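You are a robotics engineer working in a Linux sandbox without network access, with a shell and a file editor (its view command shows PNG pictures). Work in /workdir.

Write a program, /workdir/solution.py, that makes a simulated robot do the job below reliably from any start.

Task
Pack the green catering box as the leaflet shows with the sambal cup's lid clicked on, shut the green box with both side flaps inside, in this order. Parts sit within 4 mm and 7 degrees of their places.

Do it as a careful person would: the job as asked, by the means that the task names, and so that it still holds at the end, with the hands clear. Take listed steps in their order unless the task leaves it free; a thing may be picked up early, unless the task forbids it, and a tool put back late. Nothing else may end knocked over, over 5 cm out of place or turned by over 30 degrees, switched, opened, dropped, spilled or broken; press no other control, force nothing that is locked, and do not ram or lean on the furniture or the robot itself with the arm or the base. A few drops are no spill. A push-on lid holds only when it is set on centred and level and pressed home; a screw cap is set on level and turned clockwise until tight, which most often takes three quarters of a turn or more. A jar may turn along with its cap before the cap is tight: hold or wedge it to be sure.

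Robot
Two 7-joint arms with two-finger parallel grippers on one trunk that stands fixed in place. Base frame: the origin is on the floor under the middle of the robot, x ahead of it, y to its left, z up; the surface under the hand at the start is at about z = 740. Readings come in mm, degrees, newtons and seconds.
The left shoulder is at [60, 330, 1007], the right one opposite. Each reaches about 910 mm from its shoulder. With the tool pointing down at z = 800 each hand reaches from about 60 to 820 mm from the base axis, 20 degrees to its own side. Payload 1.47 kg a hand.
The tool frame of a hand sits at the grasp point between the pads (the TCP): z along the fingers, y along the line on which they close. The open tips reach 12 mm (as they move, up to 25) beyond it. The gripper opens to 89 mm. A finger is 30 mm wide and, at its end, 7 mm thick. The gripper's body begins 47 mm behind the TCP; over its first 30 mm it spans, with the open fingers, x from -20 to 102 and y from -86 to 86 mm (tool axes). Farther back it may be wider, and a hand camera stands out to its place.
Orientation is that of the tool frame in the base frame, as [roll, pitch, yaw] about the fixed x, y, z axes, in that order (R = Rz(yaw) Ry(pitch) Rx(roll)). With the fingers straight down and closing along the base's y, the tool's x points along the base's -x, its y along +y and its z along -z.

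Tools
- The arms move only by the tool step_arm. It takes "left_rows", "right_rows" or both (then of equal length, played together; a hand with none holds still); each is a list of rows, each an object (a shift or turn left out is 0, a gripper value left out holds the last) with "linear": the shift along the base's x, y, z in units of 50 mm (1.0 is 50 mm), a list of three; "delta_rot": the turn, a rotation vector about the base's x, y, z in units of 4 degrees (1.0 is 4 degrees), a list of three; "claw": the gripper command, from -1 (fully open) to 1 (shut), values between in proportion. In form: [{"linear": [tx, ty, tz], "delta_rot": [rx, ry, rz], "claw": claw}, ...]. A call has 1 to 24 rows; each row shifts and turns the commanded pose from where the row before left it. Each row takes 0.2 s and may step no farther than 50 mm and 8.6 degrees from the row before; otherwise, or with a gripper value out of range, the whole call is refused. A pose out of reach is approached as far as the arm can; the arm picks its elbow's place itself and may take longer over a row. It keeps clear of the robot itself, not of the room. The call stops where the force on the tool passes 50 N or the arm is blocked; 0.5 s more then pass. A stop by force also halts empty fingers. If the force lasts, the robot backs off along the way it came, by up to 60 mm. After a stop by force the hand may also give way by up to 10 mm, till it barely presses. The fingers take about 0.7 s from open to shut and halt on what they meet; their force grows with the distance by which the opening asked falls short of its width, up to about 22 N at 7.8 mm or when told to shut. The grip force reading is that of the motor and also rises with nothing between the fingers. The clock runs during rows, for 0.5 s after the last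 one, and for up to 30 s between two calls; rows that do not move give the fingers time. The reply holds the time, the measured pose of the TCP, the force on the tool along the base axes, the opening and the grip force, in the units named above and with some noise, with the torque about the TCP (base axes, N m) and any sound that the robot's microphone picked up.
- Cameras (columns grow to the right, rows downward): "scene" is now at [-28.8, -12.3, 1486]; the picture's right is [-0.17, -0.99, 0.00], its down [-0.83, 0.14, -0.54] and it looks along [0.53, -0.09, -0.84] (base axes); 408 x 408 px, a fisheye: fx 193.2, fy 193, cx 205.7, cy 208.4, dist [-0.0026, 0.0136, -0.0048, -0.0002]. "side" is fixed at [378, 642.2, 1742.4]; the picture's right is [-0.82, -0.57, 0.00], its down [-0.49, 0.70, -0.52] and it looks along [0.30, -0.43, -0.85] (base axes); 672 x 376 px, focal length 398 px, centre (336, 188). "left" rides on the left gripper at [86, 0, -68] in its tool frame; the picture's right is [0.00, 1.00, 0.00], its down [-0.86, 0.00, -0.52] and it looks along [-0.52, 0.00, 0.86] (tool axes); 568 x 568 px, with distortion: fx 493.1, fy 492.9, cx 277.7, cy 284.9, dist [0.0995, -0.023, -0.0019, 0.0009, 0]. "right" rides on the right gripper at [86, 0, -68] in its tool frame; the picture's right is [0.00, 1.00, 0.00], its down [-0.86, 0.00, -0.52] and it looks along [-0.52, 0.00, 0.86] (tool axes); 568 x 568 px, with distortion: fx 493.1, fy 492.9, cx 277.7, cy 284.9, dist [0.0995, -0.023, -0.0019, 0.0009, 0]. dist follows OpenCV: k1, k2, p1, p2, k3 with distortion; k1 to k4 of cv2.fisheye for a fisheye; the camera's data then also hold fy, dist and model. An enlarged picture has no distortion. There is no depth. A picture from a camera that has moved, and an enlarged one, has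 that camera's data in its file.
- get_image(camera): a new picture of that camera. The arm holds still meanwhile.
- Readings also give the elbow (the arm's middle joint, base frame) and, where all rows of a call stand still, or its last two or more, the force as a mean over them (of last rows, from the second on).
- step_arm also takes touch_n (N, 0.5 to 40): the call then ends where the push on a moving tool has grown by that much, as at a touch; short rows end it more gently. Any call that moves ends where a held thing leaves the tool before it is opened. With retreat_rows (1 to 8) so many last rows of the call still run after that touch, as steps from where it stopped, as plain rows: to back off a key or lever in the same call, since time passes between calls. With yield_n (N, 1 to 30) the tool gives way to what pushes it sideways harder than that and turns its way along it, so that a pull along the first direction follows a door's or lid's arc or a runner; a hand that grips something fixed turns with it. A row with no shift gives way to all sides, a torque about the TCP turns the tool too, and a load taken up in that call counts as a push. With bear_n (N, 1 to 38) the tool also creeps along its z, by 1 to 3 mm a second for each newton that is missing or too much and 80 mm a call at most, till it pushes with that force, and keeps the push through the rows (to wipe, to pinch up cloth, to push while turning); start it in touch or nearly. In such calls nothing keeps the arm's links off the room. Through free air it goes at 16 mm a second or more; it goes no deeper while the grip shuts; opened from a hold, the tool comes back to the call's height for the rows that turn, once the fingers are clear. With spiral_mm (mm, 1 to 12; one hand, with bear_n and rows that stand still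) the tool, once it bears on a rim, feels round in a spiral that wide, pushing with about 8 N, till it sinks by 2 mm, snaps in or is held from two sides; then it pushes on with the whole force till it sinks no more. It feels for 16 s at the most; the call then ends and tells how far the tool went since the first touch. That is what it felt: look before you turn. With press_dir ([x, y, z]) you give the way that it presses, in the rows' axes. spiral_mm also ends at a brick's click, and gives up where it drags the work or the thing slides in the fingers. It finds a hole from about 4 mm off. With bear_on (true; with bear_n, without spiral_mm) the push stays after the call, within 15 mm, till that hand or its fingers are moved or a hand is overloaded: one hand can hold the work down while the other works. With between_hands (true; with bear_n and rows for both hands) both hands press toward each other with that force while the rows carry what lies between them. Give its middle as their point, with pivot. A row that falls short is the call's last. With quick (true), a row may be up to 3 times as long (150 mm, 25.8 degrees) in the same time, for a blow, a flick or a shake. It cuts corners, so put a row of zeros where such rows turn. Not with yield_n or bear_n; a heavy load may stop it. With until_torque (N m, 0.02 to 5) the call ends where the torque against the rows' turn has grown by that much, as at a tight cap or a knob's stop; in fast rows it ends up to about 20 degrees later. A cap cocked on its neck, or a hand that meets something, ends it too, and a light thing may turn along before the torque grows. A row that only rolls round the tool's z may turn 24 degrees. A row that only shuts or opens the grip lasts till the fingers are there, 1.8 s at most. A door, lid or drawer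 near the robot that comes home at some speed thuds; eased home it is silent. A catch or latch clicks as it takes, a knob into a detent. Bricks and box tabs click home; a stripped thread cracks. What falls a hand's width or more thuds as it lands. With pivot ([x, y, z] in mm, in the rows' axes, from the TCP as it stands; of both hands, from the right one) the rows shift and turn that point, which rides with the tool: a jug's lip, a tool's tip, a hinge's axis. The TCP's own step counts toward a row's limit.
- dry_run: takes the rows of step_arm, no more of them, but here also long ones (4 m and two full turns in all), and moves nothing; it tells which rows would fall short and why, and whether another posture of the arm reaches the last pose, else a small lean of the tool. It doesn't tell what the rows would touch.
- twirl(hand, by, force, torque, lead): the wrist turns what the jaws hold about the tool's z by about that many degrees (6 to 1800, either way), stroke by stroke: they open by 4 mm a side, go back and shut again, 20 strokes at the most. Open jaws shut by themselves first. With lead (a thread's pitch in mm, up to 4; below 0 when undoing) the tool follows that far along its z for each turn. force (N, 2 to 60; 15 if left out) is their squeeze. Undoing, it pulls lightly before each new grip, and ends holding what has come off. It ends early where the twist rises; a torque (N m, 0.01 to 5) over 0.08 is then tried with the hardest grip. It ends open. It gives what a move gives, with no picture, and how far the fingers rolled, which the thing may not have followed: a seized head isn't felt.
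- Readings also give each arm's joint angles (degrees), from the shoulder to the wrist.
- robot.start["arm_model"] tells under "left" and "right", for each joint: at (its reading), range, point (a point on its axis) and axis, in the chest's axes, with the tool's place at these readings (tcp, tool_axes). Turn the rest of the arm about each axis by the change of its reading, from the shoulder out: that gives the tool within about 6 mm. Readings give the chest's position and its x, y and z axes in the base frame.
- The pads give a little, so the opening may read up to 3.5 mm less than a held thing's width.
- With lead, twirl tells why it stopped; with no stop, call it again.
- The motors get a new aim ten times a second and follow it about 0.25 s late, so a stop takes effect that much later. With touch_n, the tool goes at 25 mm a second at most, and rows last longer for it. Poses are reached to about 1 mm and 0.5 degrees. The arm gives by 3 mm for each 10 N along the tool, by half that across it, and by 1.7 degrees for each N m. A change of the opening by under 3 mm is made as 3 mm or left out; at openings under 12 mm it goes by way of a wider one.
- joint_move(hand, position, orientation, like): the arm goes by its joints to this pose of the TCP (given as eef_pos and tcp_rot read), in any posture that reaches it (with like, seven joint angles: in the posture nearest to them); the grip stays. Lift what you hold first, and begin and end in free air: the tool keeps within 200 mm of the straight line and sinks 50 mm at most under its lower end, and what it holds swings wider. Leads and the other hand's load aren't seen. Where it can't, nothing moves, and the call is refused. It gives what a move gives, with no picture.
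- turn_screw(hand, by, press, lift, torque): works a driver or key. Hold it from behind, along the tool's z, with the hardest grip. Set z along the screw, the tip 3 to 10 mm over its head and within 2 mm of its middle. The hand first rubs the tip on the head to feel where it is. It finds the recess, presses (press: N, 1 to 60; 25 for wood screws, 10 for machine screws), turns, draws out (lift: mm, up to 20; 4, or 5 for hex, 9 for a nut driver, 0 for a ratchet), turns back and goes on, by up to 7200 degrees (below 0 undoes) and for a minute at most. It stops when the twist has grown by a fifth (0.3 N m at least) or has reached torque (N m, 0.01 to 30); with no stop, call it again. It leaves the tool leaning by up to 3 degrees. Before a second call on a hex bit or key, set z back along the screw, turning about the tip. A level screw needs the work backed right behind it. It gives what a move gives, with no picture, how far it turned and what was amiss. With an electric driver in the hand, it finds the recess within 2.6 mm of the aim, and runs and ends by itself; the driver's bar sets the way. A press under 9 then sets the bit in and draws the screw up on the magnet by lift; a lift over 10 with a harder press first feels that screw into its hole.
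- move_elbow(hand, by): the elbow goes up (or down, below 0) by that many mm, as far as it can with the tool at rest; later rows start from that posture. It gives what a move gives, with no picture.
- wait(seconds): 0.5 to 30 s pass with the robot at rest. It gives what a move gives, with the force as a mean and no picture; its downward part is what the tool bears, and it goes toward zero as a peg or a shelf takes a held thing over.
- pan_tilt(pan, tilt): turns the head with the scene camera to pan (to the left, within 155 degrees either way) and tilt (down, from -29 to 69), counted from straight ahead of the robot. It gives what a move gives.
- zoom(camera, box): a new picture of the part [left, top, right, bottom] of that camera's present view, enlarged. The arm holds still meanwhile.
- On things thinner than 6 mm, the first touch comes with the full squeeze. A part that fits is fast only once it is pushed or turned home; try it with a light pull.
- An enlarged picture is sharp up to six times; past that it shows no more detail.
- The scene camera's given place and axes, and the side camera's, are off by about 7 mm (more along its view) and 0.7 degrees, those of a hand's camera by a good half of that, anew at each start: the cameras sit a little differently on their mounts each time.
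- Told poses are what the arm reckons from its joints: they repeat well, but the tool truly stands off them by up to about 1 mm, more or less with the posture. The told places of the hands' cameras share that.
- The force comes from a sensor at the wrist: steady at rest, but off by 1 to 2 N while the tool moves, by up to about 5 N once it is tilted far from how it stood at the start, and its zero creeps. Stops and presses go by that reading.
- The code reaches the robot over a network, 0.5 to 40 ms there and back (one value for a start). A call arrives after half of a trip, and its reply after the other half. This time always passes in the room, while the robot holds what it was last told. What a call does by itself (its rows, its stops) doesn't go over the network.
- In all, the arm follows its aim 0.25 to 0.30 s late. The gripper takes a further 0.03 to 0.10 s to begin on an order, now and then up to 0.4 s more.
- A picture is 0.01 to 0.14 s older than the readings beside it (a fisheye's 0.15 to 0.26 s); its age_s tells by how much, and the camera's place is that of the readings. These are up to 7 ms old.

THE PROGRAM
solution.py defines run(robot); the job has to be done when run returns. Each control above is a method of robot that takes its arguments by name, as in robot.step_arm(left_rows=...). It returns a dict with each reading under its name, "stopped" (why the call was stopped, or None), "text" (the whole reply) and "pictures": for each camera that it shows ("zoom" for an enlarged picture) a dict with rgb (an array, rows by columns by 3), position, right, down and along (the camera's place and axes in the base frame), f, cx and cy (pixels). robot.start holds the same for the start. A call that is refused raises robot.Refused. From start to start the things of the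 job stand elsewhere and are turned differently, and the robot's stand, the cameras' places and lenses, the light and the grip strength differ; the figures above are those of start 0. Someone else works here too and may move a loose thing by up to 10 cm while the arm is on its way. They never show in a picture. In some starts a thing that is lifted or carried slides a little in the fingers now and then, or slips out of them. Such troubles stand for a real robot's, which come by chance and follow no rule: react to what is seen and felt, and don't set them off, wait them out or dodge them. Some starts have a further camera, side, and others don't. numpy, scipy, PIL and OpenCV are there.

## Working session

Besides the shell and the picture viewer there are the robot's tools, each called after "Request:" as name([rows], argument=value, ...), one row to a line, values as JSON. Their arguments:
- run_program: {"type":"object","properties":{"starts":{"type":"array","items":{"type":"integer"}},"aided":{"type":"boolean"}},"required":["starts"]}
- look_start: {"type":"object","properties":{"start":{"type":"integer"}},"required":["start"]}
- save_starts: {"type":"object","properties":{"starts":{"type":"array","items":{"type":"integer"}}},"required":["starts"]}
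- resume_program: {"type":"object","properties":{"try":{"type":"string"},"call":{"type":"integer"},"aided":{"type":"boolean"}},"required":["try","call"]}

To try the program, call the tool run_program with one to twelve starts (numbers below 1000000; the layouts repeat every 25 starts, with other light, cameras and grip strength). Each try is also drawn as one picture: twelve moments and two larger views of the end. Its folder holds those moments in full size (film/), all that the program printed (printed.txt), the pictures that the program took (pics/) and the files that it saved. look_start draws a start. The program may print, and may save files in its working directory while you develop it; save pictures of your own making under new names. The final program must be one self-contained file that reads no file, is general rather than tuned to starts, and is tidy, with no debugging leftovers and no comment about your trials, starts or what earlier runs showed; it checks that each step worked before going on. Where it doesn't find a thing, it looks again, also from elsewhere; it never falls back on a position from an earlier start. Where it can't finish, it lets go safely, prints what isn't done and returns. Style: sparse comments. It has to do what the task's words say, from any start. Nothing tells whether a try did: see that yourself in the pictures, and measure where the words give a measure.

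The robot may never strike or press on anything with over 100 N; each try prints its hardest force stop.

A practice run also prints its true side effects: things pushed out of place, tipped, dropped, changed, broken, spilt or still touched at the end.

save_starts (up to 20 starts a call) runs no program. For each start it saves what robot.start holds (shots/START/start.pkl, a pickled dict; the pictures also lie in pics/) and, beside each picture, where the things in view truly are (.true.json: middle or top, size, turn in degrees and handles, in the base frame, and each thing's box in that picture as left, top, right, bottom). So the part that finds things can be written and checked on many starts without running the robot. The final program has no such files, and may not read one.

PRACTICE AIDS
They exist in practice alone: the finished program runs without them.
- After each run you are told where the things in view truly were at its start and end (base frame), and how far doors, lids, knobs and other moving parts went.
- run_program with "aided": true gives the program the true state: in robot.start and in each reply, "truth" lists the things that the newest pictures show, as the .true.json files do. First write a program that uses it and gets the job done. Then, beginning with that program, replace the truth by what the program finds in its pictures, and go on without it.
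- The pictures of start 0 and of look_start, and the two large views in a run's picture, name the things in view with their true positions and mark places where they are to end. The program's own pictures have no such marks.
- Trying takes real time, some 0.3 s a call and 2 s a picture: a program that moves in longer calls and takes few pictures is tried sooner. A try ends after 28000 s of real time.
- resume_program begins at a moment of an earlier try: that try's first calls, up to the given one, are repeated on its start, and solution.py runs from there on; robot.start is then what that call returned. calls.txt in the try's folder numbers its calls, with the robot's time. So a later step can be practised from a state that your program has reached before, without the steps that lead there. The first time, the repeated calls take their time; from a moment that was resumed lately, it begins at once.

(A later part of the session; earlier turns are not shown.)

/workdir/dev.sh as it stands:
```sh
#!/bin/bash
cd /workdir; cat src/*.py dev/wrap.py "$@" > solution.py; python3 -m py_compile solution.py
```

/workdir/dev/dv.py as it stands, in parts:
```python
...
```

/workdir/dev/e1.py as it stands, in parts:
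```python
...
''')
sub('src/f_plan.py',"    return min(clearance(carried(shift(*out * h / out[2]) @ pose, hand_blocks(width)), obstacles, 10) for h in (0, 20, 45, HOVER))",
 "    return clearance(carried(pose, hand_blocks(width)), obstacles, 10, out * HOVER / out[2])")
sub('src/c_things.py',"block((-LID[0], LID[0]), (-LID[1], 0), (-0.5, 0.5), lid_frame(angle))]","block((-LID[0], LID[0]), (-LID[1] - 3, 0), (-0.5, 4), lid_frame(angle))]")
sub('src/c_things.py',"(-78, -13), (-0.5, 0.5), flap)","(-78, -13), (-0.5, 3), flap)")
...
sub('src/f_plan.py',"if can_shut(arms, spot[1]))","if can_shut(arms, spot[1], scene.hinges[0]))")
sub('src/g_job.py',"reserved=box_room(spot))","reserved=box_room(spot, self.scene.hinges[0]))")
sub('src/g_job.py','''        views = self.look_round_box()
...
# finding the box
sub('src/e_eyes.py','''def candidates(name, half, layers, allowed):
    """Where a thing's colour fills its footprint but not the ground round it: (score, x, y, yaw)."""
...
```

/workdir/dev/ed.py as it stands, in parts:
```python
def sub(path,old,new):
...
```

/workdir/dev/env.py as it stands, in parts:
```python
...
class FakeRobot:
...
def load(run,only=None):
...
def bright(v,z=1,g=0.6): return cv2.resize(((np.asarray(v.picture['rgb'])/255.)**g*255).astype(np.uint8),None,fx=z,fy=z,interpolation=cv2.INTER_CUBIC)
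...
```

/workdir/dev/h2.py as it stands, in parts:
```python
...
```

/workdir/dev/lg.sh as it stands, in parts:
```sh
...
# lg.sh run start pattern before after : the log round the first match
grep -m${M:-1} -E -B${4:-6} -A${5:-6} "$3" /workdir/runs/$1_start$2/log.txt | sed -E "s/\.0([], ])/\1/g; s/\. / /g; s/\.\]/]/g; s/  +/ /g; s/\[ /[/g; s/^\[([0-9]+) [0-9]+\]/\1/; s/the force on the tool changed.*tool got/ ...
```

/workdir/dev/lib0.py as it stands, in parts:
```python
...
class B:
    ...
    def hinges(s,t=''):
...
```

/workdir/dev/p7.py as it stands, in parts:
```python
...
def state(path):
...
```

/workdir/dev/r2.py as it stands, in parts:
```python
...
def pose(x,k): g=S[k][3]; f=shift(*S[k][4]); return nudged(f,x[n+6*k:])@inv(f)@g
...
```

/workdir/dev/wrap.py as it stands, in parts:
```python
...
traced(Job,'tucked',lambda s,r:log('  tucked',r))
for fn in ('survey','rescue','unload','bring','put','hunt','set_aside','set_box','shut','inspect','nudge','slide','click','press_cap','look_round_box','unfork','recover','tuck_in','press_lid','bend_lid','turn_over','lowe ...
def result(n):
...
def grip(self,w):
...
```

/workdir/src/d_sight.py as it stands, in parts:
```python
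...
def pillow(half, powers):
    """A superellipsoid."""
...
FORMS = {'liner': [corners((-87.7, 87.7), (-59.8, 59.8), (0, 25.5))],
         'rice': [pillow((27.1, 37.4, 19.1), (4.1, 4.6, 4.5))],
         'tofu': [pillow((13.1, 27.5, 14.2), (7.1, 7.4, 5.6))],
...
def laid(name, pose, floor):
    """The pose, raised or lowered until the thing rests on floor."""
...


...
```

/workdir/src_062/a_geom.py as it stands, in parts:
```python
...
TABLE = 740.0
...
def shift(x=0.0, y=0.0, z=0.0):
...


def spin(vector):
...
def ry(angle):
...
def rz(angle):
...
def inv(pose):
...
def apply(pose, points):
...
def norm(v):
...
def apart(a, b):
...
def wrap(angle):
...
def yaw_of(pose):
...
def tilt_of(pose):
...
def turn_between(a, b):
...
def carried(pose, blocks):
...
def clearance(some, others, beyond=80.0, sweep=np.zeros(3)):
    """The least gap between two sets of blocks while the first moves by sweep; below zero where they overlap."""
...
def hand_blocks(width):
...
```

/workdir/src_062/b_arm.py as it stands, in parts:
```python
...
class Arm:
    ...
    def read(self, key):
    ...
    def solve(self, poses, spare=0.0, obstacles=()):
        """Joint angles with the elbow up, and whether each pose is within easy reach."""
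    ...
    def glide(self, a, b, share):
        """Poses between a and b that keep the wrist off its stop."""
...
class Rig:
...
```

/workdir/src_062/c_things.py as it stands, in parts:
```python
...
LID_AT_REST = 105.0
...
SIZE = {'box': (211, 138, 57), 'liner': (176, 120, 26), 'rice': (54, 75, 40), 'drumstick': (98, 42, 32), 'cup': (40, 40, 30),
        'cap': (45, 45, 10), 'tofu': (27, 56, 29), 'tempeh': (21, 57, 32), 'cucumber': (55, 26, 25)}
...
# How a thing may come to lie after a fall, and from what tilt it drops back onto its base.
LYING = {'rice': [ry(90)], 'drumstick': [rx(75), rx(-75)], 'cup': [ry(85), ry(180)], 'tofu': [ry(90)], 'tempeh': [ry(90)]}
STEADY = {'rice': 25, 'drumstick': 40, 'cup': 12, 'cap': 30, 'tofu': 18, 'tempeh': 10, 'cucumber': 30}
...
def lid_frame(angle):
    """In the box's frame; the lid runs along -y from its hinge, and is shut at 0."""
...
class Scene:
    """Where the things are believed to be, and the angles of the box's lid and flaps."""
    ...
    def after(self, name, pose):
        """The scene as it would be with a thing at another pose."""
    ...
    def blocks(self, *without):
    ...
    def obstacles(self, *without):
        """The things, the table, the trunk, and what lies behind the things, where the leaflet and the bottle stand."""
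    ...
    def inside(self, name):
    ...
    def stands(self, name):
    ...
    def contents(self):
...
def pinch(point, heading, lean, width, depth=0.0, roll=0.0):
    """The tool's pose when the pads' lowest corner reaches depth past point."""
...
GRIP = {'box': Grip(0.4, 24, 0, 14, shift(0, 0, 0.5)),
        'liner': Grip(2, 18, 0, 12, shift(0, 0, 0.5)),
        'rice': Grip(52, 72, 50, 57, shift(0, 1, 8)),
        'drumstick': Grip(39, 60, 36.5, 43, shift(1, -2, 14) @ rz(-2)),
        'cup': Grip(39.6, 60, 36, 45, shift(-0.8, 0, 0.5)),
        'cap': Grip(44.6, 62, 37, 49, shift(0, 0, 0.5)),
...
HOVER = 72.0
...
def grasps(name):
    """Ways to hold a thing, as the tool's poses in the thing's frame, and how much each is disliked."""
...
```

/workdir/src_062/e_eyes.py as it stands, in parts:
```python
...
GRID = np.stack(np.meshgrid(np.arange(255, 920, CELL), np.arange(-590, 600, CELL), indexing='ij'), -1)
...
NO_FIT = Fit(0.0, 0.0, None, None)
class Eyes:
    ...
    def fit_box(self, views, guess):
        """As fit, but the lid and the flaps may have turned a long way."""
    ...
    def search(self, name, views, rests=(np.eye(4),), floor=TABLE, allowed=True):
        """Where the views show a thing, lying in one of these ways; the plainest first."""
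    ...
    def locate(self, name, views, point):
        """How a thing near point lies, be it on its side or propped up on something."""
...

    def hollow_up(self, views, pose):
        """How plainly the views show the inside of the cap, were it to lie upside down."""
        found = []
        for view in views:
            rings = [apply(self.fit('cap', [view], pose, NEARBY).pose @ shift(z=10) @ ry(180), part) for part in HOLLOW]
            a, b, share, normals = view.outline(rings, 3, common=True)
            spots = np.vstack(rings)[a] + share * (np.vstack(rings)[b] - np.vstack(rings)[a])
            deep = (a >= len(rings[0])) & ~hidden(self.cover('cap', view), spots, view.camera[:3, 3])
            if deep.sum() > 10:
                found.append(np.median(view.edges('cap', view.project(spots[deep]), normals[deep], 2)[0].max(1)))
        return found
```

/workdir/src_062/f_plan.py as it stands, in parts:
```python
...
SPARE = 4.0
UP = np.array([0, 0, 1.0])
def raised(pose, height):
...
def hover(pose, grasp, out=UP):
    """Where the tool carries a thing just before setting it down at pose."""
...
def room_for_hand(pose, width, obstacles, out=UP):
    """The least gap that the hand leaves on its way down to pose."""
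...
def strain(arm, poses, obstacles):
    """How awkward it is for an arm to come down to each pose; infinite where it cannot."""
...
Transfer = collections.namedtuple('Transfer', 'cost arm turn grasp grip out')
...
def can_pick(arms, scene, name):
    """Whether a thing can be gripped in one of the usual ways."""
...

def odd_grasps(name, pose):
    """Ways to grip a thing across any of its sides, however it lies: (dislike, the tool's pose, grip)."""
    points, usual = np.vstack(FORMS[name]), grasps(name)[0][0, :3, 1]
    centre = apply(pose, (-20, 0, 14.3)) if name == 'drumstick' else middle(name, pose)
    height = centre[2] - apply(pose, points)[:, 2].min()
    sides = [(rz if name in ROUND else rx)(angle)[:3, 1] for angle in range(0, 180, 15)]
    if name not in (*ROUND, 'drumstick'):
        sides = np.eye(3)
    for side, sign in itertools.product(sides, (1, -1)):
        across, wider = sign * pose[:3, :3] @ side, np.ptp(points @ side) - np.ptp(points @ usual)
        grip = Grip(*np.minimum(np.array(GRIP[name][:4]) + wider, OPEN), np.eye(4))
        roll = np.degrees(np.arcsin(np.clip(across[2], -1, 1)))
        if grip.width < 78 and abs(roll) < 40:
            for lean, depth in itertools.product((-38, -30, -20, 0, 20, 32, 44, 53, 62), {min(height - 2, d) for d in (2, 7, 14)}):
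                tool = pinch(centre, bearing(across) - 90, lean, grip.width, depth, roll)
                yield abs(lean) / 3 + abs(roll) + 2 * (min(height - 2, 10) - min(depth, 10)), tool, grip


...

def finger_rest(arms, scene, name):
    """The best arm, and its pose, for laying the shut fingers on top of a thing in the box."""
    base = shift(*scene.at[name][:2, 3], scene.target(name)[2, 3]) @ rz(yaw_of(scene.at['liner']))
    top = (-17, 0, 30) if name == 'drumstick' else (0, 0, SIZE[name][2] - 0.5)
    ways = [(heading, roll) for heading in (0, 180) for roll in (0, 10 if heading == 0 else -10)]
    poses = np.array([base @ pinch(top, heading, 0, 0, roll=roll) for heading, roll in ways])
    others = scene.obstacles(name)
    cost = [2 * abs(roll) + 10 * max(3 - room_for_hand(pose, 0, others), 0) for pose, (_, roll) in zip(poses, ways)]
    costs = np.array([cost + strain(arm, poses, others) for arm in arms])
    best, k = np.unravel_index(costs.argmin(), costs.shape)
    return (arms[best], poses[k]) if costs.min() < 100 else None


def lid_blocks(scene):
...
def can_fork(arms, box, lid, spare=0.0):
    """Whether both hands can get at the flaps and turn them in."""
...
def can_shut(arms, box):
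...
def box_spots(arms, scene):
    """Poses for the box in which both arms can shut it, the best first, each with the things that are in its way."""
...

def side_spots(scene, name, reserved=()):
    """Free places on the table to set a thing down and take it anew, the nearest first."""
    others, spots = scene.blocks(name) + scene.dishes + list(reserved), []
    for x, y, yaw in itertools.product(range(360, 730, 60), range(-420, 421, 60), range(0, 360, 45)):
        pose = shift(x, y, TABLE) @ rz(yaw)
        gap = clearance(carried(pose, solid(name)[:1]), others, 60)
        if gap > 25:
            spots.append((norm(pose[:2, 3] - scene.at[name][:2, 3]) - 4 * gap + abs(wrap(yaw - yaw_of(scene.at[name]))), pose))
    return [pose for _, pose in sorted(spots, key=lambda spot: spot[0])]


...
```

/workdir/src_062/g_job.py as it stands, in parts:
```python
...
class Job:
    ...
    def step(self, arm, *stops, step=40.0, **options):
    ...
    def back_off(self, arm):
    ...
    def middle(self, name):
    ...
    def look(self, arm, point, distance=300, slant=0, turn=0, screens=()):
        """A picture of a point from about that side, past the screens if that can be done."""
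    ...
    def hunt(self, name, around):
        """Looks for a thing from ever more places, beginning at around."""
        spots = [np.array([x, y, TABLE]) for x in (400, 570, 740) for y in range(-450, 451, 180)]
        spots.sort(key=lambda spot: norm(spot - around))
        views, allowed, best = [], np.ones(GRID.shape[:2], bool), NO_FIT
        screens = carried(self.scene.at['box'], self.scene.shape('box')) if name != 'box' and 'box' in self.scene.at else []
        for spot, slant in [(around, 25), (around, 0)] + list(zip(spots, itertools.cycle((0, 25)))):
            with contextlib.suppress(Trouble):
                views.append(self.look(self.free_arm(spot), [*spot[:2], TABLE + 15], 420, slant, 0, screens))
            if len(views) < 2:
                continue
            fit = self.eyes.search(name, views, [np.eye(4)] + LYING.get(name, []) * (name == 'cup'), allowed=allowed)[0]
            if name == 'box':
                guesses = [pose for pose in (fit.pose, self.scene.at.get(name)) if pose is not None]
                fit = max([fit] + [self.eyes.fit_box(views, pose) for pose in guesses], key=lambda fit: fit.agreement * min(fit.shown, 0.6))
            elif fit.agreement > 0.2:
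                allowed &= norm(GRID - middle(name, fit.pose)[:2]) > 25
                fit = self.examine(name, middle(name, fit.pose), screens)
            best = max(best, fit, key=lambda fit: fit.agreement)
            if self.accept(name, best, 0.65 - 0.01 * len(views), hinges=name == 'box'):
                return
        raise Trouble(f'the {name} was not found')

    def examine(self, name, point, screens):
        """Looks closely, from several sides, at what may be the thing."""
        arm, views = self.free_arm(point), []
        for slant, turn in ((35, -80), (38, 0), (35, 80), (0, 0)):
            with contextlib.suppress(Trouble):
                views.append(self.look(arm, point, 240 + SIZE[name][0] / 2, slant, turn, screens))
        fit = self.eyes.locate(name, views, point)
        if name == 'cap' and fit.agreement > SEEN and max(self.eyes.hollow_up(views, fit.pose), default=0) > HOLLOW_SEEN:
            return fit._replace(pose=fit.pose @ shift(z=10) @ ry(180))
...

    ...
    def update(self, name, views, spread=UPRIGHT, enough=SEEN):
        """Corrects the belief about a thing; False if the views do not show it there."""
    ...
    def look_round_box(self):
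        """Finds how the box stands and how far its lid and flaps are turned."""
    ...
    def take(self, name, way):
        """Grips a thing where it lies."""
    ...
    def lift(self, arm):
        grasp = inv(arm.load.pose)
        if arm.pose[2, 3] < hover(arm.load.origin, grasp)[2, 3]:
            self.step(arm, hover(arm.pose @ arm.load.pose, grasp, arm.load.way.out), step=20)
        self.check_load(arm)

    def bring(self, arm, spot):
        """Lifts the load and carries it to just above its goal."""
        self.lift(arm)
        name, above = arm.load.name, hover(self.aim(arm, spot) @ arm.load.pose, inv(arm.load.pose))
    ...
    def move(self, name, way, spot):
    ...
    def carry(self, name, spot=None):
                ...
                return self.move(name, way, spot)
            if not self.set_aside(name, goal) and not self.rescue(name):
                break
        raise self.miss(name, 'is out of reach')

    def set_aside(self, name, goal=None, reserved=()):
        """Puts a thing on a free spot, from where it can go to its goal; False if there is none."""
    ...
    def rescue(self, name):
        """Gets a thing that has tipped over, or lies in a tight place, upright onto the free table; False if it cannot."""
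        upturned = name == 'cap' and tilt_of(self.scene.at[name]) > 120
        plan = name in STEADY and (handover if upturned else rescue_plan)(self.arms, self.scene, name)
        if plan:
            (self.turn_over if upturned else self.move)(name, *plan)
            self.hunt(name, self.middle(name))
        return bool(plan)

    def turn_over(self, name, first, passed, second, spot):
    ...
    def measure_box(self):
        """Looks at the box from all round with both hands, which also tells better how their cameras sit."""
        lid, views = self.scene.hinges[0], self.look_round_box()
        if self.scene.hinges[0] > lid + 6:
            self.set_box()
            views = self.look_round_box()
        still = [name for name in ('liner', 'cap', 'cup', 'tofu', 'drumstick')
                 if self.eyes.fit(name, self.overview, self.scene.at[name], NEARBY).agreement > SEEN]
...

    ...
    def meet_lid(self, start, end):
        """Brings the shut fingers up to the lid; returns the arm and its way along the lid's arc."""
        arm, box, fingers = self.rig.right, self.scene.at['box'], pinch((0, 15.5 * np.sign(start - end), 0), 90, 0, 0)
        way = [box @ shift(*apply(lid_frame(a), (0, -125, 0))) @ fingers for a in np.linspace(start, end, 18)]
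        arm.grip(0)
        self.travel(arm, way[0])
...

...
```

View /workdir/t.png

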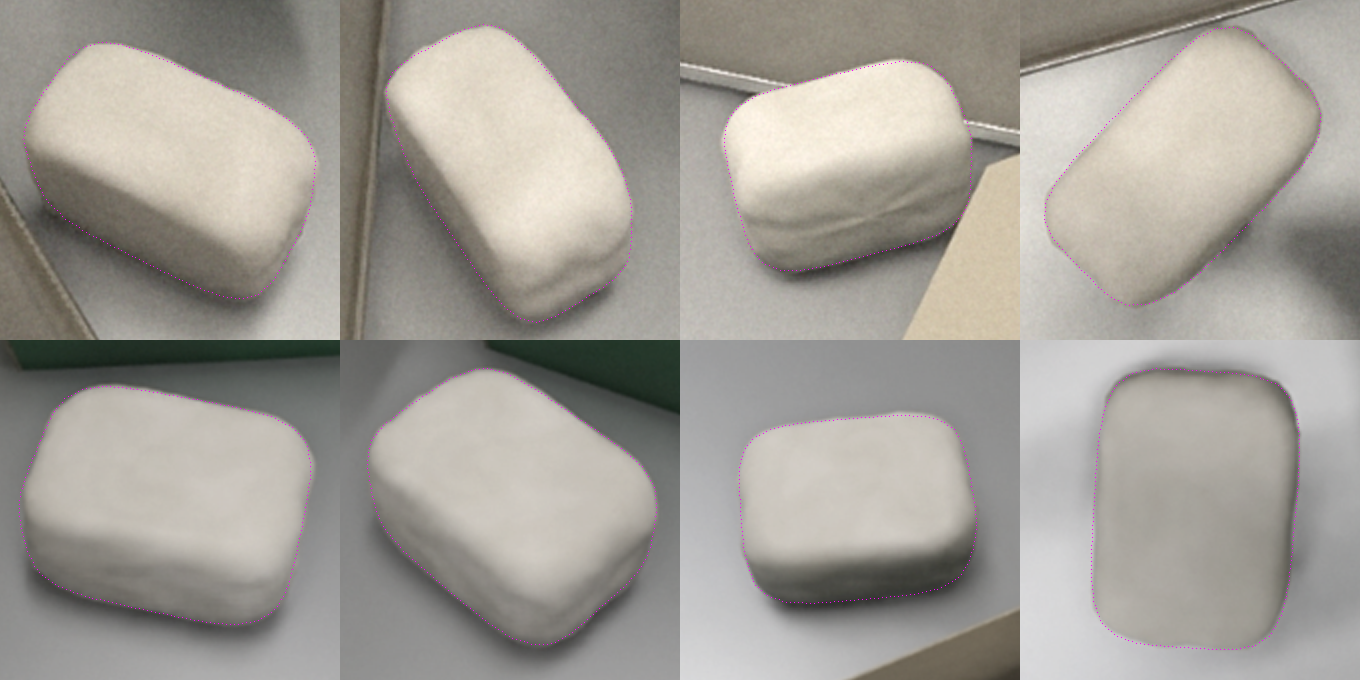

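```bash
cd /workdir && cat > /tmp/e.py <<'EOF'
exec(open('dev/ed.py').read())
sub('src/d_sight.py',"pillow((27.1, 37.4, 19.1), (4.1, 4.6, 4.5))","pillow((26.7, 36.9, 20.4), (4.6, 4.3, 4.7))")
sub('src/c_things.py',"LYING = {'rice': [ry(90)],","LYING = {'rice': [ry(82), ry(-82)],")
EOF
python3 /tmp/e.py; export OMP_NUM_THREADS=1 OPENBLAS_NUM_THREADS=1
(timeout 280 python3 dev/h2.py 063_start110 rice 66,67,68,69 289,290,291,292; timeout 100 python3 dev/h2.py 044_start24 rice 81,82,83,84; timeout 100 python3 dev/h2.py 057_start41 rice 48,49,50,51) > /tmp/a.txt 2>&1 &
timeout 400 python3 dev/h2.py 044_start9 rice 49,50,51,52 62,63,64,65 72,73,74,75 85,86,87,88; wait; cat /tmp/a.txt; grep -E "^\[(41[3-9]|4[2-4][0-9]) " runs/063_start110/log.txt | grep -v "fit box" | cut -c1-170 | head -20
```

```text
49,50,51,52 0.79 9.2s tilt 106 true 107 err [-0.2 -0.9  2. ]
62,63,64,65 0.84 13.1s tilt 82 true 82 err [1.1 2.4 5.6]
72,73,74,75 0.83 9.8s tilt 82 true 82 err [1.  2.5 5.6]
85,86,87,88 0.90 11.7s tilt 0 true 180 err [-0.1  1.9  4. ]
66,67,68,69 0.77 9.1s tilt 82 true 82 err [0.2 1.8 5.6]
289,290,291,292 0.79 13.2s tilt 101 true 82 err [-0.3 -0.6  1.6]
81,82,83,84 0.84 9.0s tilt 0 true 180 err [ 1.2 -0.3  4. ]
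48,49,50,51 0.94 11.7s tilt 0 true 0 err [-1.2 -0.4 -0. ]
[413 816]   fit liner [140, 141] 0.73 moved 0.1 err [ 1.3 -0.2 -0. ] -0.3 
[413 816]   fit drumstick [140, 141] 0.90 moved 0.1 err [ 0.8 -0.3 -0. ] -1.0 
[413 816] pack rice
[413 816] set_aside rice
[413 816] rescue rice
[413 816]   RESCUE rice 1s left cost 10 pick 58/-0 place 270/14 tilt 2 at [480.  240.8 740.3] w 73/89 out [0. 0. 1.]
[413 816] take rice
[416 822]   fit rice [142] 0.62 moved 3.0 err [7.4 0.2 2.7] -19.3 
[419 826]   fit rice [143] 0.51 moved 2.9 err [4.5 0.6 2.7] -18.3 
[424 832]   fit rice [144] 0.55 moved 2.9 err [2.  2.  2.7] -17.7 
[426 834]   took left 0/16 cost 10 width 72.3 force 6.2
[426 834] bring left
[428 836]   held 145 err [4.1 1.5 2.2] -21.4 tilt 82 72.0 6.1 J3 -0.7
[428 836]   fit rice [145] 0.55 moved 4.9 err [-0.1  1.4 -0.2] -21.3 
[431 842]   held 146 err [2.4 0.6 3.2] -6.9 tilt 96 72.0 5.8 J3 12.2
[431 842]   fit rice [146] 0.48 moved 1.4 err [0.5 0.5 4.2] -6.9 
[431 842]   fit rice [146] 0.47 moved 2.5 err [0.  0.2 2.6] -6.9 
[435 848] put left
[435 848] lower left
[436 849] STOP step_arm stopped in row 3 (left hand): the force on the tool changed by as much as was asked; the commanded pose now lies on the row's line, as far along a
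```

```bash
cd /workdir && sed -i "s/    sc.dishes=\[block.*/    sc.floors=lambda name,p:[TABLE,TABLE+4]/" dev/h2.py && cat > /tmp/v.py <<'EOF'
exec(open('/workdir/dev/env.py').read())
import pickle,glob
d=pickle.load(open(sorted(glob.glob('runs/063_start119/noway_*'))[0],'rb')); st=pickle.load(open(sorted(glob.glob('runs/063_start119/state_*'))[0],'rb'))
rig=Rig(FakeRobot(st['start'])); rig.state.update(d['state']); rig.wall=d['wall']; sc=Scene(); vars(sc).update(d['scene'])
g=d['goals'][0]; print(sc.hinges,sc.at['box'][:3,3],yaw_of(sc.at['box']))
for a in rig.arms: print(a.name,a.solve(g), clearance(carried(g,hand_blocks(0)),sc.obstacles()))
for box in (sc.at['box'],shift(434,0,TABLE)@rz(-90),shift(402,0,TABLE)@rz(-90),shift(466,0,TABLE)@rz(-90),shift(498,0,TABLE)@rz(-90),shift(434,-35,TABLE)@rz(-105),shift(434,35,TABLE)@rz(-75),shift(466,0,TABLE)@rz(-105)):
    print(box[:2,3],round(yaw_of(box)),can_shut(rig.arms,box),[int(can_fork(rig.arms,box,l)) for l in range(108,134,3)],
      [[int(a.solve([box@shift(*apply(lid_frame(t),(0,-125,0)))@pinch((0,15.5,0),90,0,0) for t in (140,115,90)])[1].all()) for a in rig.arms]])
EOF
export OMP_NUM_THREADS=1 OPENBLAS_NUM_THREADS=1; timeout 200 python3 /tmp/v.py; grep -E "^\[(3[3-9]|[4-7][0-9]) " runs/063_start119/log.txt | grep -v "  fit " | cut -c1-150 | head; echo; grep -E "^\[(2[0-9]|[3-7][0-9]) " runs/063_start110/log.txt | grep -v "  fit " | cut -c1-150 | head -24
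```

```text
[115.6   0.6   0.2] [444.7  56.6 740. ] -71.56165100765075
left (array([[21.5, 26.8,  0. , 91.3,  0. , 61.9, 39.9]]), array([ True])) 27.621923627656855
right (array([[38.7, 63.7,  0. , 30. ,  0. , 87.5, 20.3]]), array([False])) 27.621923627656855
[444.7  56.6] -72 True [1, 0, 0, 0, 0, 0, 0, 0, 0] [[1, 0]]
[434.   0.] -90 True [1, 1, 1, 1, 1, 1, 1, 0, 0] [[1, 1]]
[402.   0.] -90 True [1, 1, 1, 1, 1, 1, 1, 1, 1] [[1, 1]]
[466.   0.] -90 True [1, 1, 1, 1, 1, 0, 0, 0, 0] [[1, 1]]
[498.   0.] -90 True [1, 1, 1, 0, 0, 0, 0, 0, 0] [[1, 1]]
[434. -35.] -105 True [1, 1, 1, 0, 0, 0, 0, 0, 0] [[1, 1]]
[434.  35.] -75 True [1, 1, 1, 0, 0, 0, 0, 0, 0] [[1, 1]]
[466.   0.] -105 True [1, 1, 0, 0, 0, 0, 0, 0, 0] [[1, 1]]
[33 67] STOP step_arm stopped in row 18 (left hand): the held thing left the tool; the commanded pose is now the measured one l[30,3,20,132,-10,41,-31
[36 69]   SLIP box ['set_box', 'bring'] from [478.1  37.1 740. ] at [434.6  37.9 812.9] lies [447.0, 58.0, 769.0] -73.0 tilt 0 [740.0, 797.0] box [434
[36 69] TROUBLE in bring the box slipped out of the fingers
[36 69] TROUBLE in set_box the box slipped out of the fingers
[36 69] recover
[36 69] unload left
[36 69] unload right
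[36 69] hunt box
[41 76]   search box 2 0.95 err [ 0.5  0.1 -0.5] 0.1
[41 76] set_box

[27 51]   grip 0 2.6 24.4
[27 51]   took right 0/0 cost 26 width 2.6 force 24.4
[27 51] bring right
[30 58]   held 11 err [ 1.  -0.4  0.3] 0.1 tilt 0 2.6 24.6 J3 -3.6
[33 62] put right
[33 62] lower right
[35 64]   held 12 err [ 1.1 -0.5  0.1] 0.6 tilt 0 2.6 24.4 J3 -3.4
[35 64]   BEFORE line[-134.   315.9   -0.5]-96 tilt 0 box [661.0, -78.0, 769.0] 95.0 line[-134.   315.9   -0.5]-96 lid -8.1 hand r 0/-0
[38 66]   held 13 err [ 1.3 -0.4  1.8] 0.6 tilt 0 22.1 0.1 J3 -3.3
[38 66]   AFTER line[-134.   315.9   -1.5]-96 tilt 0 box [661.0, -78.0, 769.0] 95.0 line[-134.   315.9   -1.5]-96 lid -8.1 hand r 0/-0
[39 68] take box
[53 88]   grip 0 1.6 23.9
[53 88]   took left 270/0 cost 32 width 1.6 force 23.9
[53 88] bring left
[59 99]   held 17 err [0.5 1.9 3.3] 0.2 tilt 7 1.6 23.7 J3 2.4
[63 105] put left
[63 105] lower left
[64 106] STOP step_arm stopped in row 3 (left hand): the force on the tool changed by as much as was asked; the commanded pose now lies on the row's l
[65 106]   held 18 err [-0.2  1.7  3.7] 0.2 tilt 7 1.6 23.7 J3 3.0
[68 108]   held 19 err [-0.1  5.6 11.7] -0.8 tilt 0 24.0 0.1 J3 3.0
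[69 110] look_round_box
```

```bash
cd /workdir && awk -F'[][ ]' '$2>=115' runs/063_start117/log.txt | grep -vE "  fit box .*moved|unload|recover$|NOWAY|TROUBLE in pack" | sed -E 's/  +/ /g; s/\.0([], ])/\1/g' | cut -c1-135 | head -52
```

```text
[115 221] hunt box
[122 236] search box 2 0.39 err [ 449.1 -159.4 -0.5] 170.4
[122 236] hunt liner
[128 250] search liner 2 0.14 err [-489.3 -196. -29. ] -89.6
[130 254] search liner 3 0.10 err [486. 197.4 -29. ] 90.3
[132 258] search liner 4 0.09 err [-503. -191. -29.] -89.0
[134 262] search liner 5 0.09 err [-503. -191. -29.] -89.0
[136 268] search liner 6 0.33 err [ 24.5 79.7 -29. ] -88.6
[142 285] MOVED box [434, -223, 769] -> [411, -230, 769] -91 0 recover/hunt
[142 285] MOVED liner [436, -32, 782] -> [430, -35, 753] -94 0 recover/hunt
[145 289] LOCATE liner [41, 42, 43, 44] 0.20 tilt 0 true 0 err [ -3.4 -28.9 0. ] in False
[148 300] search liner 7 0.34 err [18.4 76.7 -0. ] -84.6
[154 316] MOVED box [403, -231, 769] -> [436, -237, 803] -87 41 recover/hunt
[156 320] MOVED box [436, -237, 802] -> [390, -245, 769] -81 0 recover/hunt
[157 320] LOCATE liner [46, 47, 48, 49] 0.43 tilt 0 true 0 err [ -2.6 -34.9 0. ] in False
[159 330] search liner 8 0.31 err [18.4 76.8 -0. ] -84.7
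[168 352] LOCATE liner [51, 52, 53, 54] 0.41 tilt 0 true 0 err [ -1.7 -34.8 0. ] in False
[171 364] search liner 9 0.31 err [18.4 76.8 -0. ] -84.7
[180 383] LOCATE liner [56, 57, 58, 59] 0.39 tilt 0 true 0 err [ -2.7 -35. 0. ] in False
[182 393] search liner 10 0.41 err [-0.5 0.3 -0. ] 0.1
[190 413] LOCATE liner [61, 62, 63, 64] 0.77 tilt 0 true 0 err [-0.2 0.1 0. ] in False
[190 413] inspect
[199 430] TROUBLE in inspect the box is not where it was
[199 430] TROUBLE in recover the box is not where it was
[199 430] hunt box
[204 438] search box 2 0.24 err [ 497.5 -202.5 -0.5] 154.3
[206 445] search box 3 0.24 err [-582. 325.7 -0.5] -25.4
[208 455] search box 4 0.26 err [-586.4 320. -0.5] -26.1
[210 466] search box 5 0.26 err [-590.7 314.2 -0.5] -26.7
[212 478] search box 6 0.23 err [-508.7 202.9 -0.5] -25.6
[214 493] search box 7 0.16 err [ -25.5 -963.3 -0.5] -131.6
[217 510] search box 8 0.16 err [ -25.5 -963.3 -0.5] -131.6
[220 529] search box 9 0.45 err [-163. -885.4 -0.5] -103.9
[220 529] inspect
[232 555] TROUBLE in inspect the box is not where it was
[232 555] TROUBLE in recover the box is not where it was
[232 555] hunt box
[236 560] search box 2 0.26 err [-352.6 -878.2 -0.5] -103.1
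[238 566] search box 3 0.36 err [236.3 562.6 -0.5] 64.4
[238 566] inspect
[242 576] TROUBLE in inspect the box is not where it was
[242 576] TROUBLE in recover the box is not where it was
[242 576] hunt box
[246 581] search box 2 0.31 err [478.6 508.7 -0.5] 69.4
[248 586] search box 3 0.29 err [ 704.6 -505.3 -0.5] 166.9
[250 595] search box 4 0.28 err [ 703.9 -514.2 -0.5] 167.0
[252 606] search box 5 0.24 err [578.4 406. -0.5] 82.6
[254 618] search box 6 0.61 err [-291.3 -877. -0.5] -103.0
[254 618] inspect
[258 637] TROUBLE in inspect the box is not where it was
[258 637] TROUBLE in recover the box is not where it was
[258 637] hunt box
```

```bash
cd /workdir && cat > /tmp/v.py <<'EOF'
exec(open('/workdir/dev/env.py').read())
import pickle
d=pickle.load(open('runs/063_start117/shots.pkl','rb'))
calls=[s['call'] for s in d['shots']]; del d
groups=[[i for i,c in enumerate(calls) if a<=c<=b] for a,b in ((116,122),(200,220))]; print(groups)
rig,V=load('063_start117',only=sum(groups,[])); ims=[]
for idx in groups:
    views=[V[i] for i in idx]; s=views[0].s
    sc=Scene(); sc.at=dict(s['at']); sc.hinges=s['hinges']; eyes=Eyes(rig,sc); T=views[0].T['box']; print('true',T[:2,3],yaw_of(T),s['truth']['box lid'].get('now'),'believed',sc.at['box'][:2,3],sc.hinges,sc.contents())
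    r=eyes.search('box',views); print([(round(x.agreement,2),round(x.shown,2),x.pose[:2,3].round(),round(yaw_of(x.pose))) for x in r if x.pose is not None][:4])
    for g in (r[0].pose,sc.at['box'],T):
        f=eyes.fit_box(views,g); print('  ',round(f.agreement,2),round(f.shown,2),f.pose[:2,3],round(yaw_of(f.pose)),f.hinges)
    ims+=[cv2.resize(bright(v,1,0.8),(300,300),interpolation=cv2.INTER_AREA) for v in views]
ims=(ims+[0*ims[0]]*12)[:12]
cv2.imwrite('t.png',np.vstack([np.hstack(ims[k:k+4]) for k in (0,4,8)])[...,::-1])
EOF
export OMP_NUM_THREADS=1 OPENBLAS_NUM_THREADS=1; timeout 400 python3 /tmp/v.py
```

```text
[[33, 34], [67, 68, 69, 70, 71, 72, 73, 74, 75]]
true [ 434. -223.] -92.99999999999999 -13.6 believed [434.7 -34.6] [106.1   0.3   0.4] ['liner']
[(np.float64(0.39), np.float64(0.38), array([687., 181.]), 77), (np.float64(0.29), np.float64(0.25), array([688., 186.]), 77), (np.float64(0.24), np.float64(0.19), array([688., 184.]), -103), (np.float64(0.23), np.float64(0.2), array([687., 181.]), -103)]
   0.77 0.32 [687.3 180.7] 77 [107.2  -4.3   0. ]
   0.16 0.82 [444.7 -33.5] -94 [80.2  0.4  2.3]
   0.98 0.27 [ 433.3 -223.3] -93 [110.3   0.9   0. ]
true [ 384. -246.] -77.0 -35.0 believed [687.3 180.7] [107.2  -4.3   0. ] ['drumstick', 'rice']
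[(np.float64(0.45), np.float64(0.52), array([560., 637.]), 179), (np.float64(0.2), np.float64(0.27), array([567., 633.]), -2), (np.float64(0.18), np.float64(0.76), array([852., 577.]), 160), (np.float64(0.17), np.float64(0.54), array([898., 565.]), 156)]
   0.57 0.59 [572.3 634.3] -180 [109.8  -2.7  -0.4]
   0.21 1.0 [688.9 187. ] 77 [37.8  0.1 -0.3]
   0.99 0.19 [ 383.8 -246.6] -77 [131.6   0.1   0. ]
```

View /workdir/t.png

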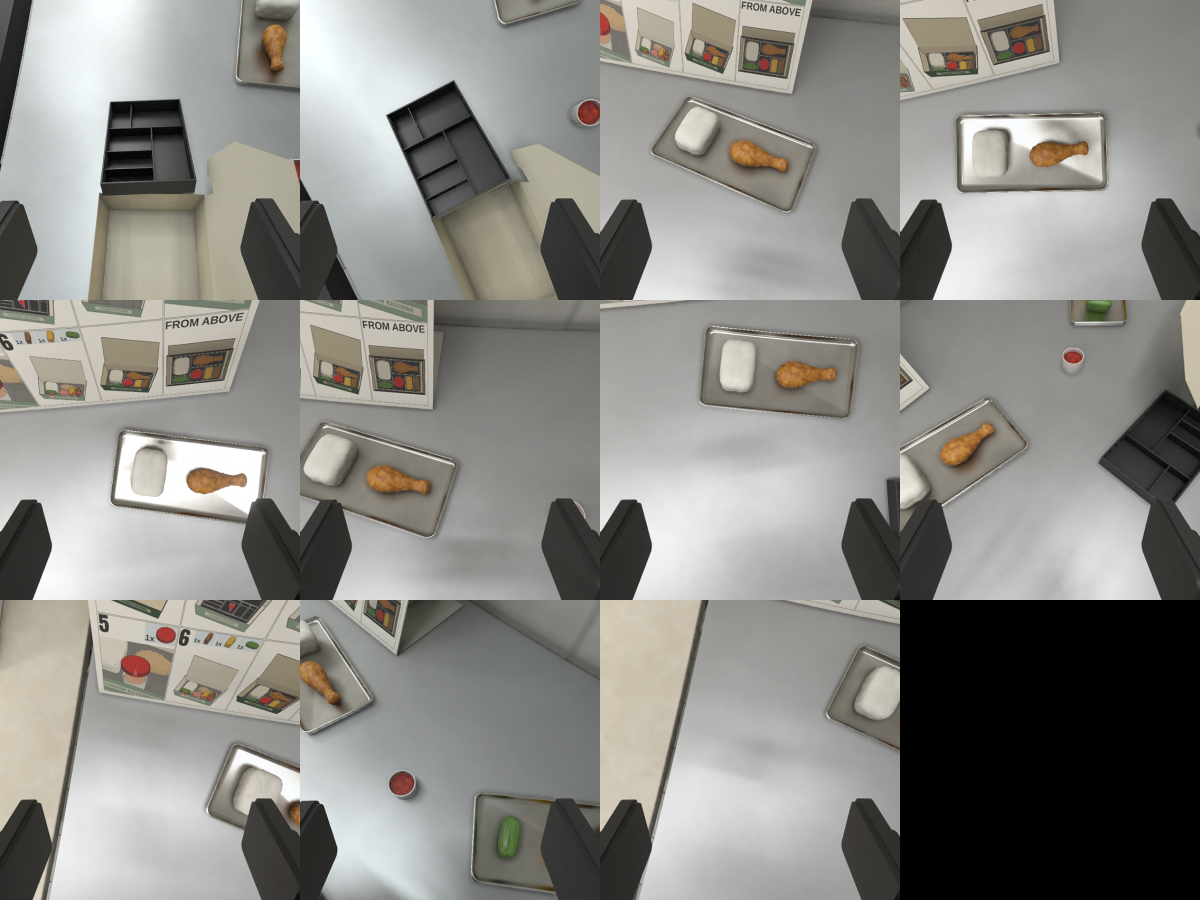

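```bash
cd /workdir && cp -r src src_063 && cat > /tmp/e.py <<'EOF'
exec(open('dev/ed.py').read())
J='src/g_job.py'; P='src/f_plan.py'
sub(J,"""            fit = self.eyes.search(name, views, [np.eye(4)] + LYING.get(name, []) * (name == 'cup'), allowed=allowed)[0]
            if name == 'box':
                guesses = [pose for pose in (fit.pose, self.scene.at.get(name)) if pose is not None]
                fit = max([fit] + [self.eyes.fit_box(views, pose) for pose in guesses], key=lambda fit: fit.agreement * min(fit.shown, 0.6))
            elif fit.agreement > 0.2:
                allowed &= norm(GRID - middle(name, fit.pose)[:2]) > 25
                fit = self.examine(name, middle(name, fit.pose), screens)
            best = max(best, fit, key=lambda fit: fit.agreement)
""","""            near = norm(GRID - around[:2]) < 90 * len(views)
            fit = self.eyes.search(name, views, [np.eye(4)] + LYING.get(name, []) * (name == 'cup'), allowed=allowed & near)[0]
            if fit.agreement > 0.2 or len(views) == 2:
                point = middle(name, fit.pose) if fit.agreement > 0.2 else around
                allowed &= norm(GRID - point[:2]) > 25
                best = max(best, self.examine(name, point, screens), key=lambda fit: fit.agreement)
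""")
sub(J,"""                views.append(self.look(arm, point, 240 + SIZE[name][0] / 2, slant, turn, screens))
        fit = self.eyes.locate(name, views, point)
""","""                views.append(self.look(arm, point, 460 if name == 'box' else 240 + SIZE[name][0] / 2, slant, turn, screens))
        fit = self.eyes.locate_box(views, point) if name == 'box' else self.eyes.locate(name, views, point)
""")
sub('src/e_eyes.py',"""    def hollow_up(self""","""    def locate_box(self, views, point):
        guesses = [fit.pose for fit in self.search('box', views, allowed=norm(GRID - point[:2]) < 150)[:2]] + [self.scene.at.get('box')]
        fits = [NO_FIT] + [self.fit_box(views, pose) for pose in guesses if pose is not None]
        return max((fit._replace(agreement=fit.agreement * min(1, fit.shown / 0.7)) for fit in fits), key=lambda fit: fit.agreement)

    def hollow_up(self""")
sub(J,"""        grasp = inv(arm.load.pose)
        if arm.pose[2, 3] < hover(arm.load.origin, grasp)[2, 3]:
            self.step(arm, hover(arm.pose @ arm.load.pose, grasp, arm.load.way.out), step=20)
""","""        grasp = inv(arm.load.pose)
        if arm.pose[2, 3] < hover(arm.load.origin, grasp)[2, 3]:
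            aside = way_out(self.scene, arm)
            if aside is not None:
                self.step(arm, raised(arm.pose, 5), aside @ raised(arm.pose, 5), step=10)
                arm.load = arm.load._replace(origin=aside @ arm.load.origin)
            self.step(arm, hover(arm.pose @ arm.load.pose, grasp, arm.load.way.out), step=20)
""")
sub(P,"""def odd_grasps(""","""def way_out(scene, arm):
    \"\"\"The shift over the table that a load needs before it can rise past the box's lid, if it needs one.\"\"\"
    name, out = arm.load.name, arm.load.way.out
    if name == 'box' or scene.after(name, arm.load.origin).inside(name):
        return None
    box, others = carried(scene.at['box'], scene.shape('box')), scene.blocks()
    load, body = (carried(raised(arm.pose, 5), blocks) for blocks in (arm.burden, arm.burden + hand_blocks(arm.width)))
    if clearance(load, box, 10, out * HOVER / out[2]) > 3:
        return None
    for reach, heading in itertools.product(range(15, 121, 15), range(0, 360, 30)):
        aside = shift(*reach * rz(heading)[:3, 0])
        if (clearance(carried(aside, body), box, 10, out * HOVER / out[2]) > 6
                and clearance(body, others, 10, aside[:3, 3]) >= min(clearance(body, others, 10), 3) - 1
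                and np.isfinite(strain(arm, aside @ arm.pose, others))):
            return aside
    return None


def odd_grasps(""")
sub(P,"""def side_spots(""","""def drag_plan(arms, scene, wanted):
    \"\"\"A pinch of the box's wall, above what it holds, and a spot to draw the box to where the scene is as wanted.\"\"\"
    box, grip, (poses, dislike) = scene.at['box'], GRIP['box']._replace(approach=14), grasps('box')
    poses, shape = raised(poses, 6), scene.shape('box')
    obstacles, others = scene.obstacles('box') + carried(box, lid_blocks(scene)), scene.blocks('box', *scene.contents()) + scene.dishes
    dislike = dislike + [np.inf if room_for_hand(box @ pose, grip.approach, obstacles) < 1 else 0 for pose in poses]
    for spot, in_way in itertools.islice(box_spots(arms, scene), 40):
        costs = np.array([dislike + strain(arm, box @ poses, obstacles) + strain(arm, spot @ poses, others) for arm in arms])
        gaps = [clearance(carried(pose, shape), others, 10) for pose in arms[0].glide(box, spot, np.linspace(0, 1, 12))]
        if not in_way and np.isfinite(costs.min()) and min(gaps) > min(gaps[0], 6) - 1 and wanted(scene.after('box', spot)):
            best, k = np.unravel_index(costs.argmin(), costs.shape)
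            return Transfer(costs.min(), arms[best], np.eye(4), poses[k], grip, UP), spot
    return None


def side_spots(""")
sub(J,"""            if not self.set_aside(name, goal) and not self.rescue(name):
                break
""","""            if not (self.set_aside(name, goal) or self.rescue(name) or self.uncover(name)):
                break
""")
sub(J,"""        upturned = name == 'cap' and tilt_of(self.scene.at[name]) > 120
        plan = name in STEADY and (handover if upturned else rescue_plan)(self.arms, self.scene, name)
        if plan:
            (self.turn_over if upturned else self.move)(name, *plan)
            self.hunt(name, self.middle(name))
        return bool(plan)
""","""        plan = righting(self.arms, self.scene, name)
        if plan:
            (self.move if len(plan) == 2 else self.turn_over)(name, *plan)
            self.hunt(name, self.middle(name))
        return bool(plan)

    def uncover(self, name):
        \"\"\"Draws the box away from a thing that lies too close to it to be gripped; False if that is of no use.\"\"\"
        def free(scene):
            return scene.stands(name) and can_pick(self.arms, scene, name) or righting(self.arms, scene, name)

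        close = name != 'box' and not self.scene.inside(name) and apart(self.scene.at[name], self.scene.at['box']) < 280
        if close and self.drag_box(free):
            self.hunt(name, self.middle(name))
            return True
        return False

    def drag_box(self, wanted):
        plan = drag_plan(self.arms, self.scene, wanted)
        if plan:
            (way, spot), arm = plan, plan[0].arm
            self.take('box', way)
            hold, self.scene.at['box'], arm.load = arm.load.pose, arm.load.origin, None
            try:
                self.step(arm, spot @ inv(hold), step=6)
            finally:
                self.scene.move('box', shift(*(arm.pose @ hold)[:2, 3], TABLE) @ rz(yaw_of(arm.pose @ hold)))
                arm.grip(way.grip.approach)
                self.back_off(arm)
            self.look_round_box()
        return bool(plan)
""")
sub(P,"""def finger_rest(""","""def righting(arms, scene, name):
    upturned = name == 'cap' and tilt_of(scene.at[name]) > 120
    return name in STEADY and (handover if upturned else rescue_plan)(arms, scene, name)


def finger_rest(""")
sub(J,"""        arm, box, fingers = self.rig.right, self.scene.at['box'], pinch((0, 15.5 * np.sign(start - end), 0), 90, 0, 0)
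        way = [box @ shift(*apply(lid_frame(a), (0, -125, 0))) @ fingers for a in np.linspace(start, end, 18)]
""","""        box, fingers = self.scene.at['box'], pinch((0, 15.5 * np.sign(start - end), 0), 90, 0, 0)
        way = [box @ shift(*apply(lid_frame(a), (0, -125, 0))) @ fingers for a in np.linspace(start, end, 18)]
        arm = max(self.arms[::-1], key=lambda arm: arm.solve(way, SPARE)[1].sum())
""")
sub(J,"""        self.look_round_box()
        lid = scene.hinges[0]
        if 55 < lid""","""        self.look_round_box()
        if not can_fork(self.arms, scene.at['box'], LID_AT_REST) and scene.hinges[0] >= 85:
            self.drag_box(lambda then: True)
        lid = scene.hinges[0]
        if 55 < lid""")
sub('dev/wrap.py',"'turn_over','lower')","'turn_over','lower','drag_box','uncover')")
EOF
python3 /tmp/e.py; sed -n 1,60p dev/res.py; cat dev/cfg.py; ls runs/062_start108/*.pkl | tr '\n' ' '
```

```text
class Proxy:
    def __init__(s,robot,start): s.robot,s.start=robot,start
    def __getattr__(s,k): return getattr(s.robot,k)
def resumed(robot,path):
    global START
    st=pickle.load(open(path,'rb')); START=st['start']; job=Job(Proxy(robot,START))
    job.rig.wall=st.get('wall',-500); job.scene.at.update(st['at']); job.scene.trodden[:]=st.get('trodden',[]); job.scene.clicked=st.get('clicked'); job.scene.dishes=st.get('dishes',[]); job.scene.hinges[:]=st.get('hinges',(107,0,0))
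    for a,(m,t,g) in zip(job.arms,st['mounts']): a.mount,a.told_mount,a.grey=m,t,g
    job.rig.call('wait',seconds=0.5)
    return job
def run(robot):
    job=resumed(robot,RESUME); t=_time.process_time()
    try: experiment(job)
    except Exception: log(traceback.format_exc()); print(traceback.format_exc()[-300:])
    pickle.dump(dict(shots=SHOTS,start=START),open('shots.pkl','wb'))
    print(f"t={J[0].rig.state['time']:.0f} cpu={_time.process_time()-t:.0f}")
def state(tag):
    r=J[0].rig.call('get_image',camera='scene')
    print(tag,joints(),*[a.read('contact_force') for a in J[0].arms],*[a.width for a in J[0].arms],*[f"{t['name']}:{t.get('now')}" for t in r.get('truth',[]) if 'now' in t])
RESUME='/workdir/runs/057_start71/state_254.pkl'
runs/062_start108/rescue_596.pkl runs/062_start108/rescue_619.pkl runs/062_start108/rescue_658.pkl runs/062_start108/rescue_681.pkl runs/062_start108/rescue_719.pkl runs/062_start108/rescue_742.pkl runs/062_start108/rescue_780.pkl runs/062_start108/shots.pkl runs/062_start108/state_174.pkl runs/062_start108/state_230.pkl runs/062_start108/state_330.pkl runs/062_start108/state_402.pkl runs/062_start108/state_461.pkl runs/062_start108/state_500.pkl runs/062_start108/state_89.pkl 
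```

```bash
cd /workdir && cat > /tmp/e.py <<'EOF'
exec(open('dev/ed.py').read())
P='src/f_plan.py'
sub(P,"""        gaps = [clearance(carried(pose, shape), others, 10) for pose in arms[0].glide(box, spot, np.linspace(0, 1, 12))]
""","""        gaps = [clearance(carried(shift(*s * (spot - box)[:3, 3]) @ box @ spin(s * turn_between(box, spot)), shape), others, 10)
                for s in np.linspace(0, 1, 12)]
""")
EOF
python3 /tmp/e.py; cat > dev/p12.py <<'EOF'
exec(open('/workdir/dev/env.py').read())
import pickle
d=pickle.load(open('runs/062_start108/rescue_596.pkl','rb')); rig=Rig(FakeRobot(d['start'])); rig.wall=d['wall']; sc=Scene(); vars(sc).update(d['scene']); name=d['name']
print(sc.at['box'][:2,3],yaw_of(sc.at['box']),sc.hinges,apply(inv(sc.at['box']),sc.at[name][:3,3]),yaw_of(sc.at[name]))
def test(sc,name,tag):
    n=[0]
    def free(scene): n[0]+=1; return scene.stands(name) and can_pick(rig.arms,scene,name) or righting(rig.arms,scene,name)
    t=time.time()
    if free(sc): print(tag,'free'); return
    p=drag_plan(rig.arms,sc,free)
    print(tag,f'{time.time()-t:.0f}s',n[0],p and (p[0].arm.name,round(p[0].cost),p[0].grasp[:3,3].round().tolist(),p[1][:2,3],round(yaw_of(p[1]))),flush=True)
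test(sc,name,'108')
B=sc.at['box']
for nm,rest in (('cucumber',np.eye(4)),('tempeh',ry(90)),('cup',ry(85))):
  for x,y,yaw in ((0,79,0),(60,80,0),(-112,30,90),(112,-20,90),(0,-79,0)):
    s=copy.deepcopy(sc); s.at.pop('cucumber'); w={'cucumber':0,'tempeh':3,'cup':6}[nm]; s.clicked=False
    s.at[nm]=laid(nm,B@shift(x+np.sign(x)*w*(yaw>0),y+np.sign(y)*w*(yaw==0))@rz(yaw+90*(nm=='tempeh'))@shift(*-middle(nm,rest))@rest,TABLE); test(s,nm,f'{nm} {x} {y}')
EOF
export OMP_NUM_THREADS=1 OPENBLAS_NUM_THREADS=1; timeout 500 python3 dev/p12.py
```

```text
[434.  -40.9] -89.99596502448216 [106.1   0.4   0. ] [ 0.6 79.4  0. ] 92.77908003187447
108 3s 2 ('right', 11, [-0.0, -69.0, 65.0], array([370.,   0.]), -90)
cucumber 0 79 2s 2 ('right', 11, [-0.0, -69.0, 65.0], array([370.,   0.]), -90)
cucumber 60 80 4s 2 ('right', 11, [-0.0, -69.0, 65.0], array([370.,   0.]), -90)
cucumber -112 30 free
cucumber 112 -20 free
cucumber 0 -79 1s 2 ('right', 9, [-0.0, -69.0, 65.0], array([498.,   0.]), -90)
tempeh 0 79 2s 2 ('right', 11, [-0.0, -69.0, 65.0], array([370.,   0.]), -90)
tempeh 60 80 3s 2 ('right', 11, [-0.0, -69.0, 65.0], array([370.,   0.]), -90)
tempeh -112 30 free
tempeh 112 -20 free
tempeh 0 -79 2s 2 ('right', 9, [-0.0, -69.0, 65.0], array([498.,   0.]), -90)
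cup 0 79 6s 2 ('right', 11, [-0.0, -69.0, 65.0], array([370.,   0.]), -90)
cup 60 80 7s 2 ('right', 23, [45.0, -69.0, 65.0], array([434., 105.]), -120)
cup -112 30 free
cup 112 -20 free
cup 0 -79 free
```

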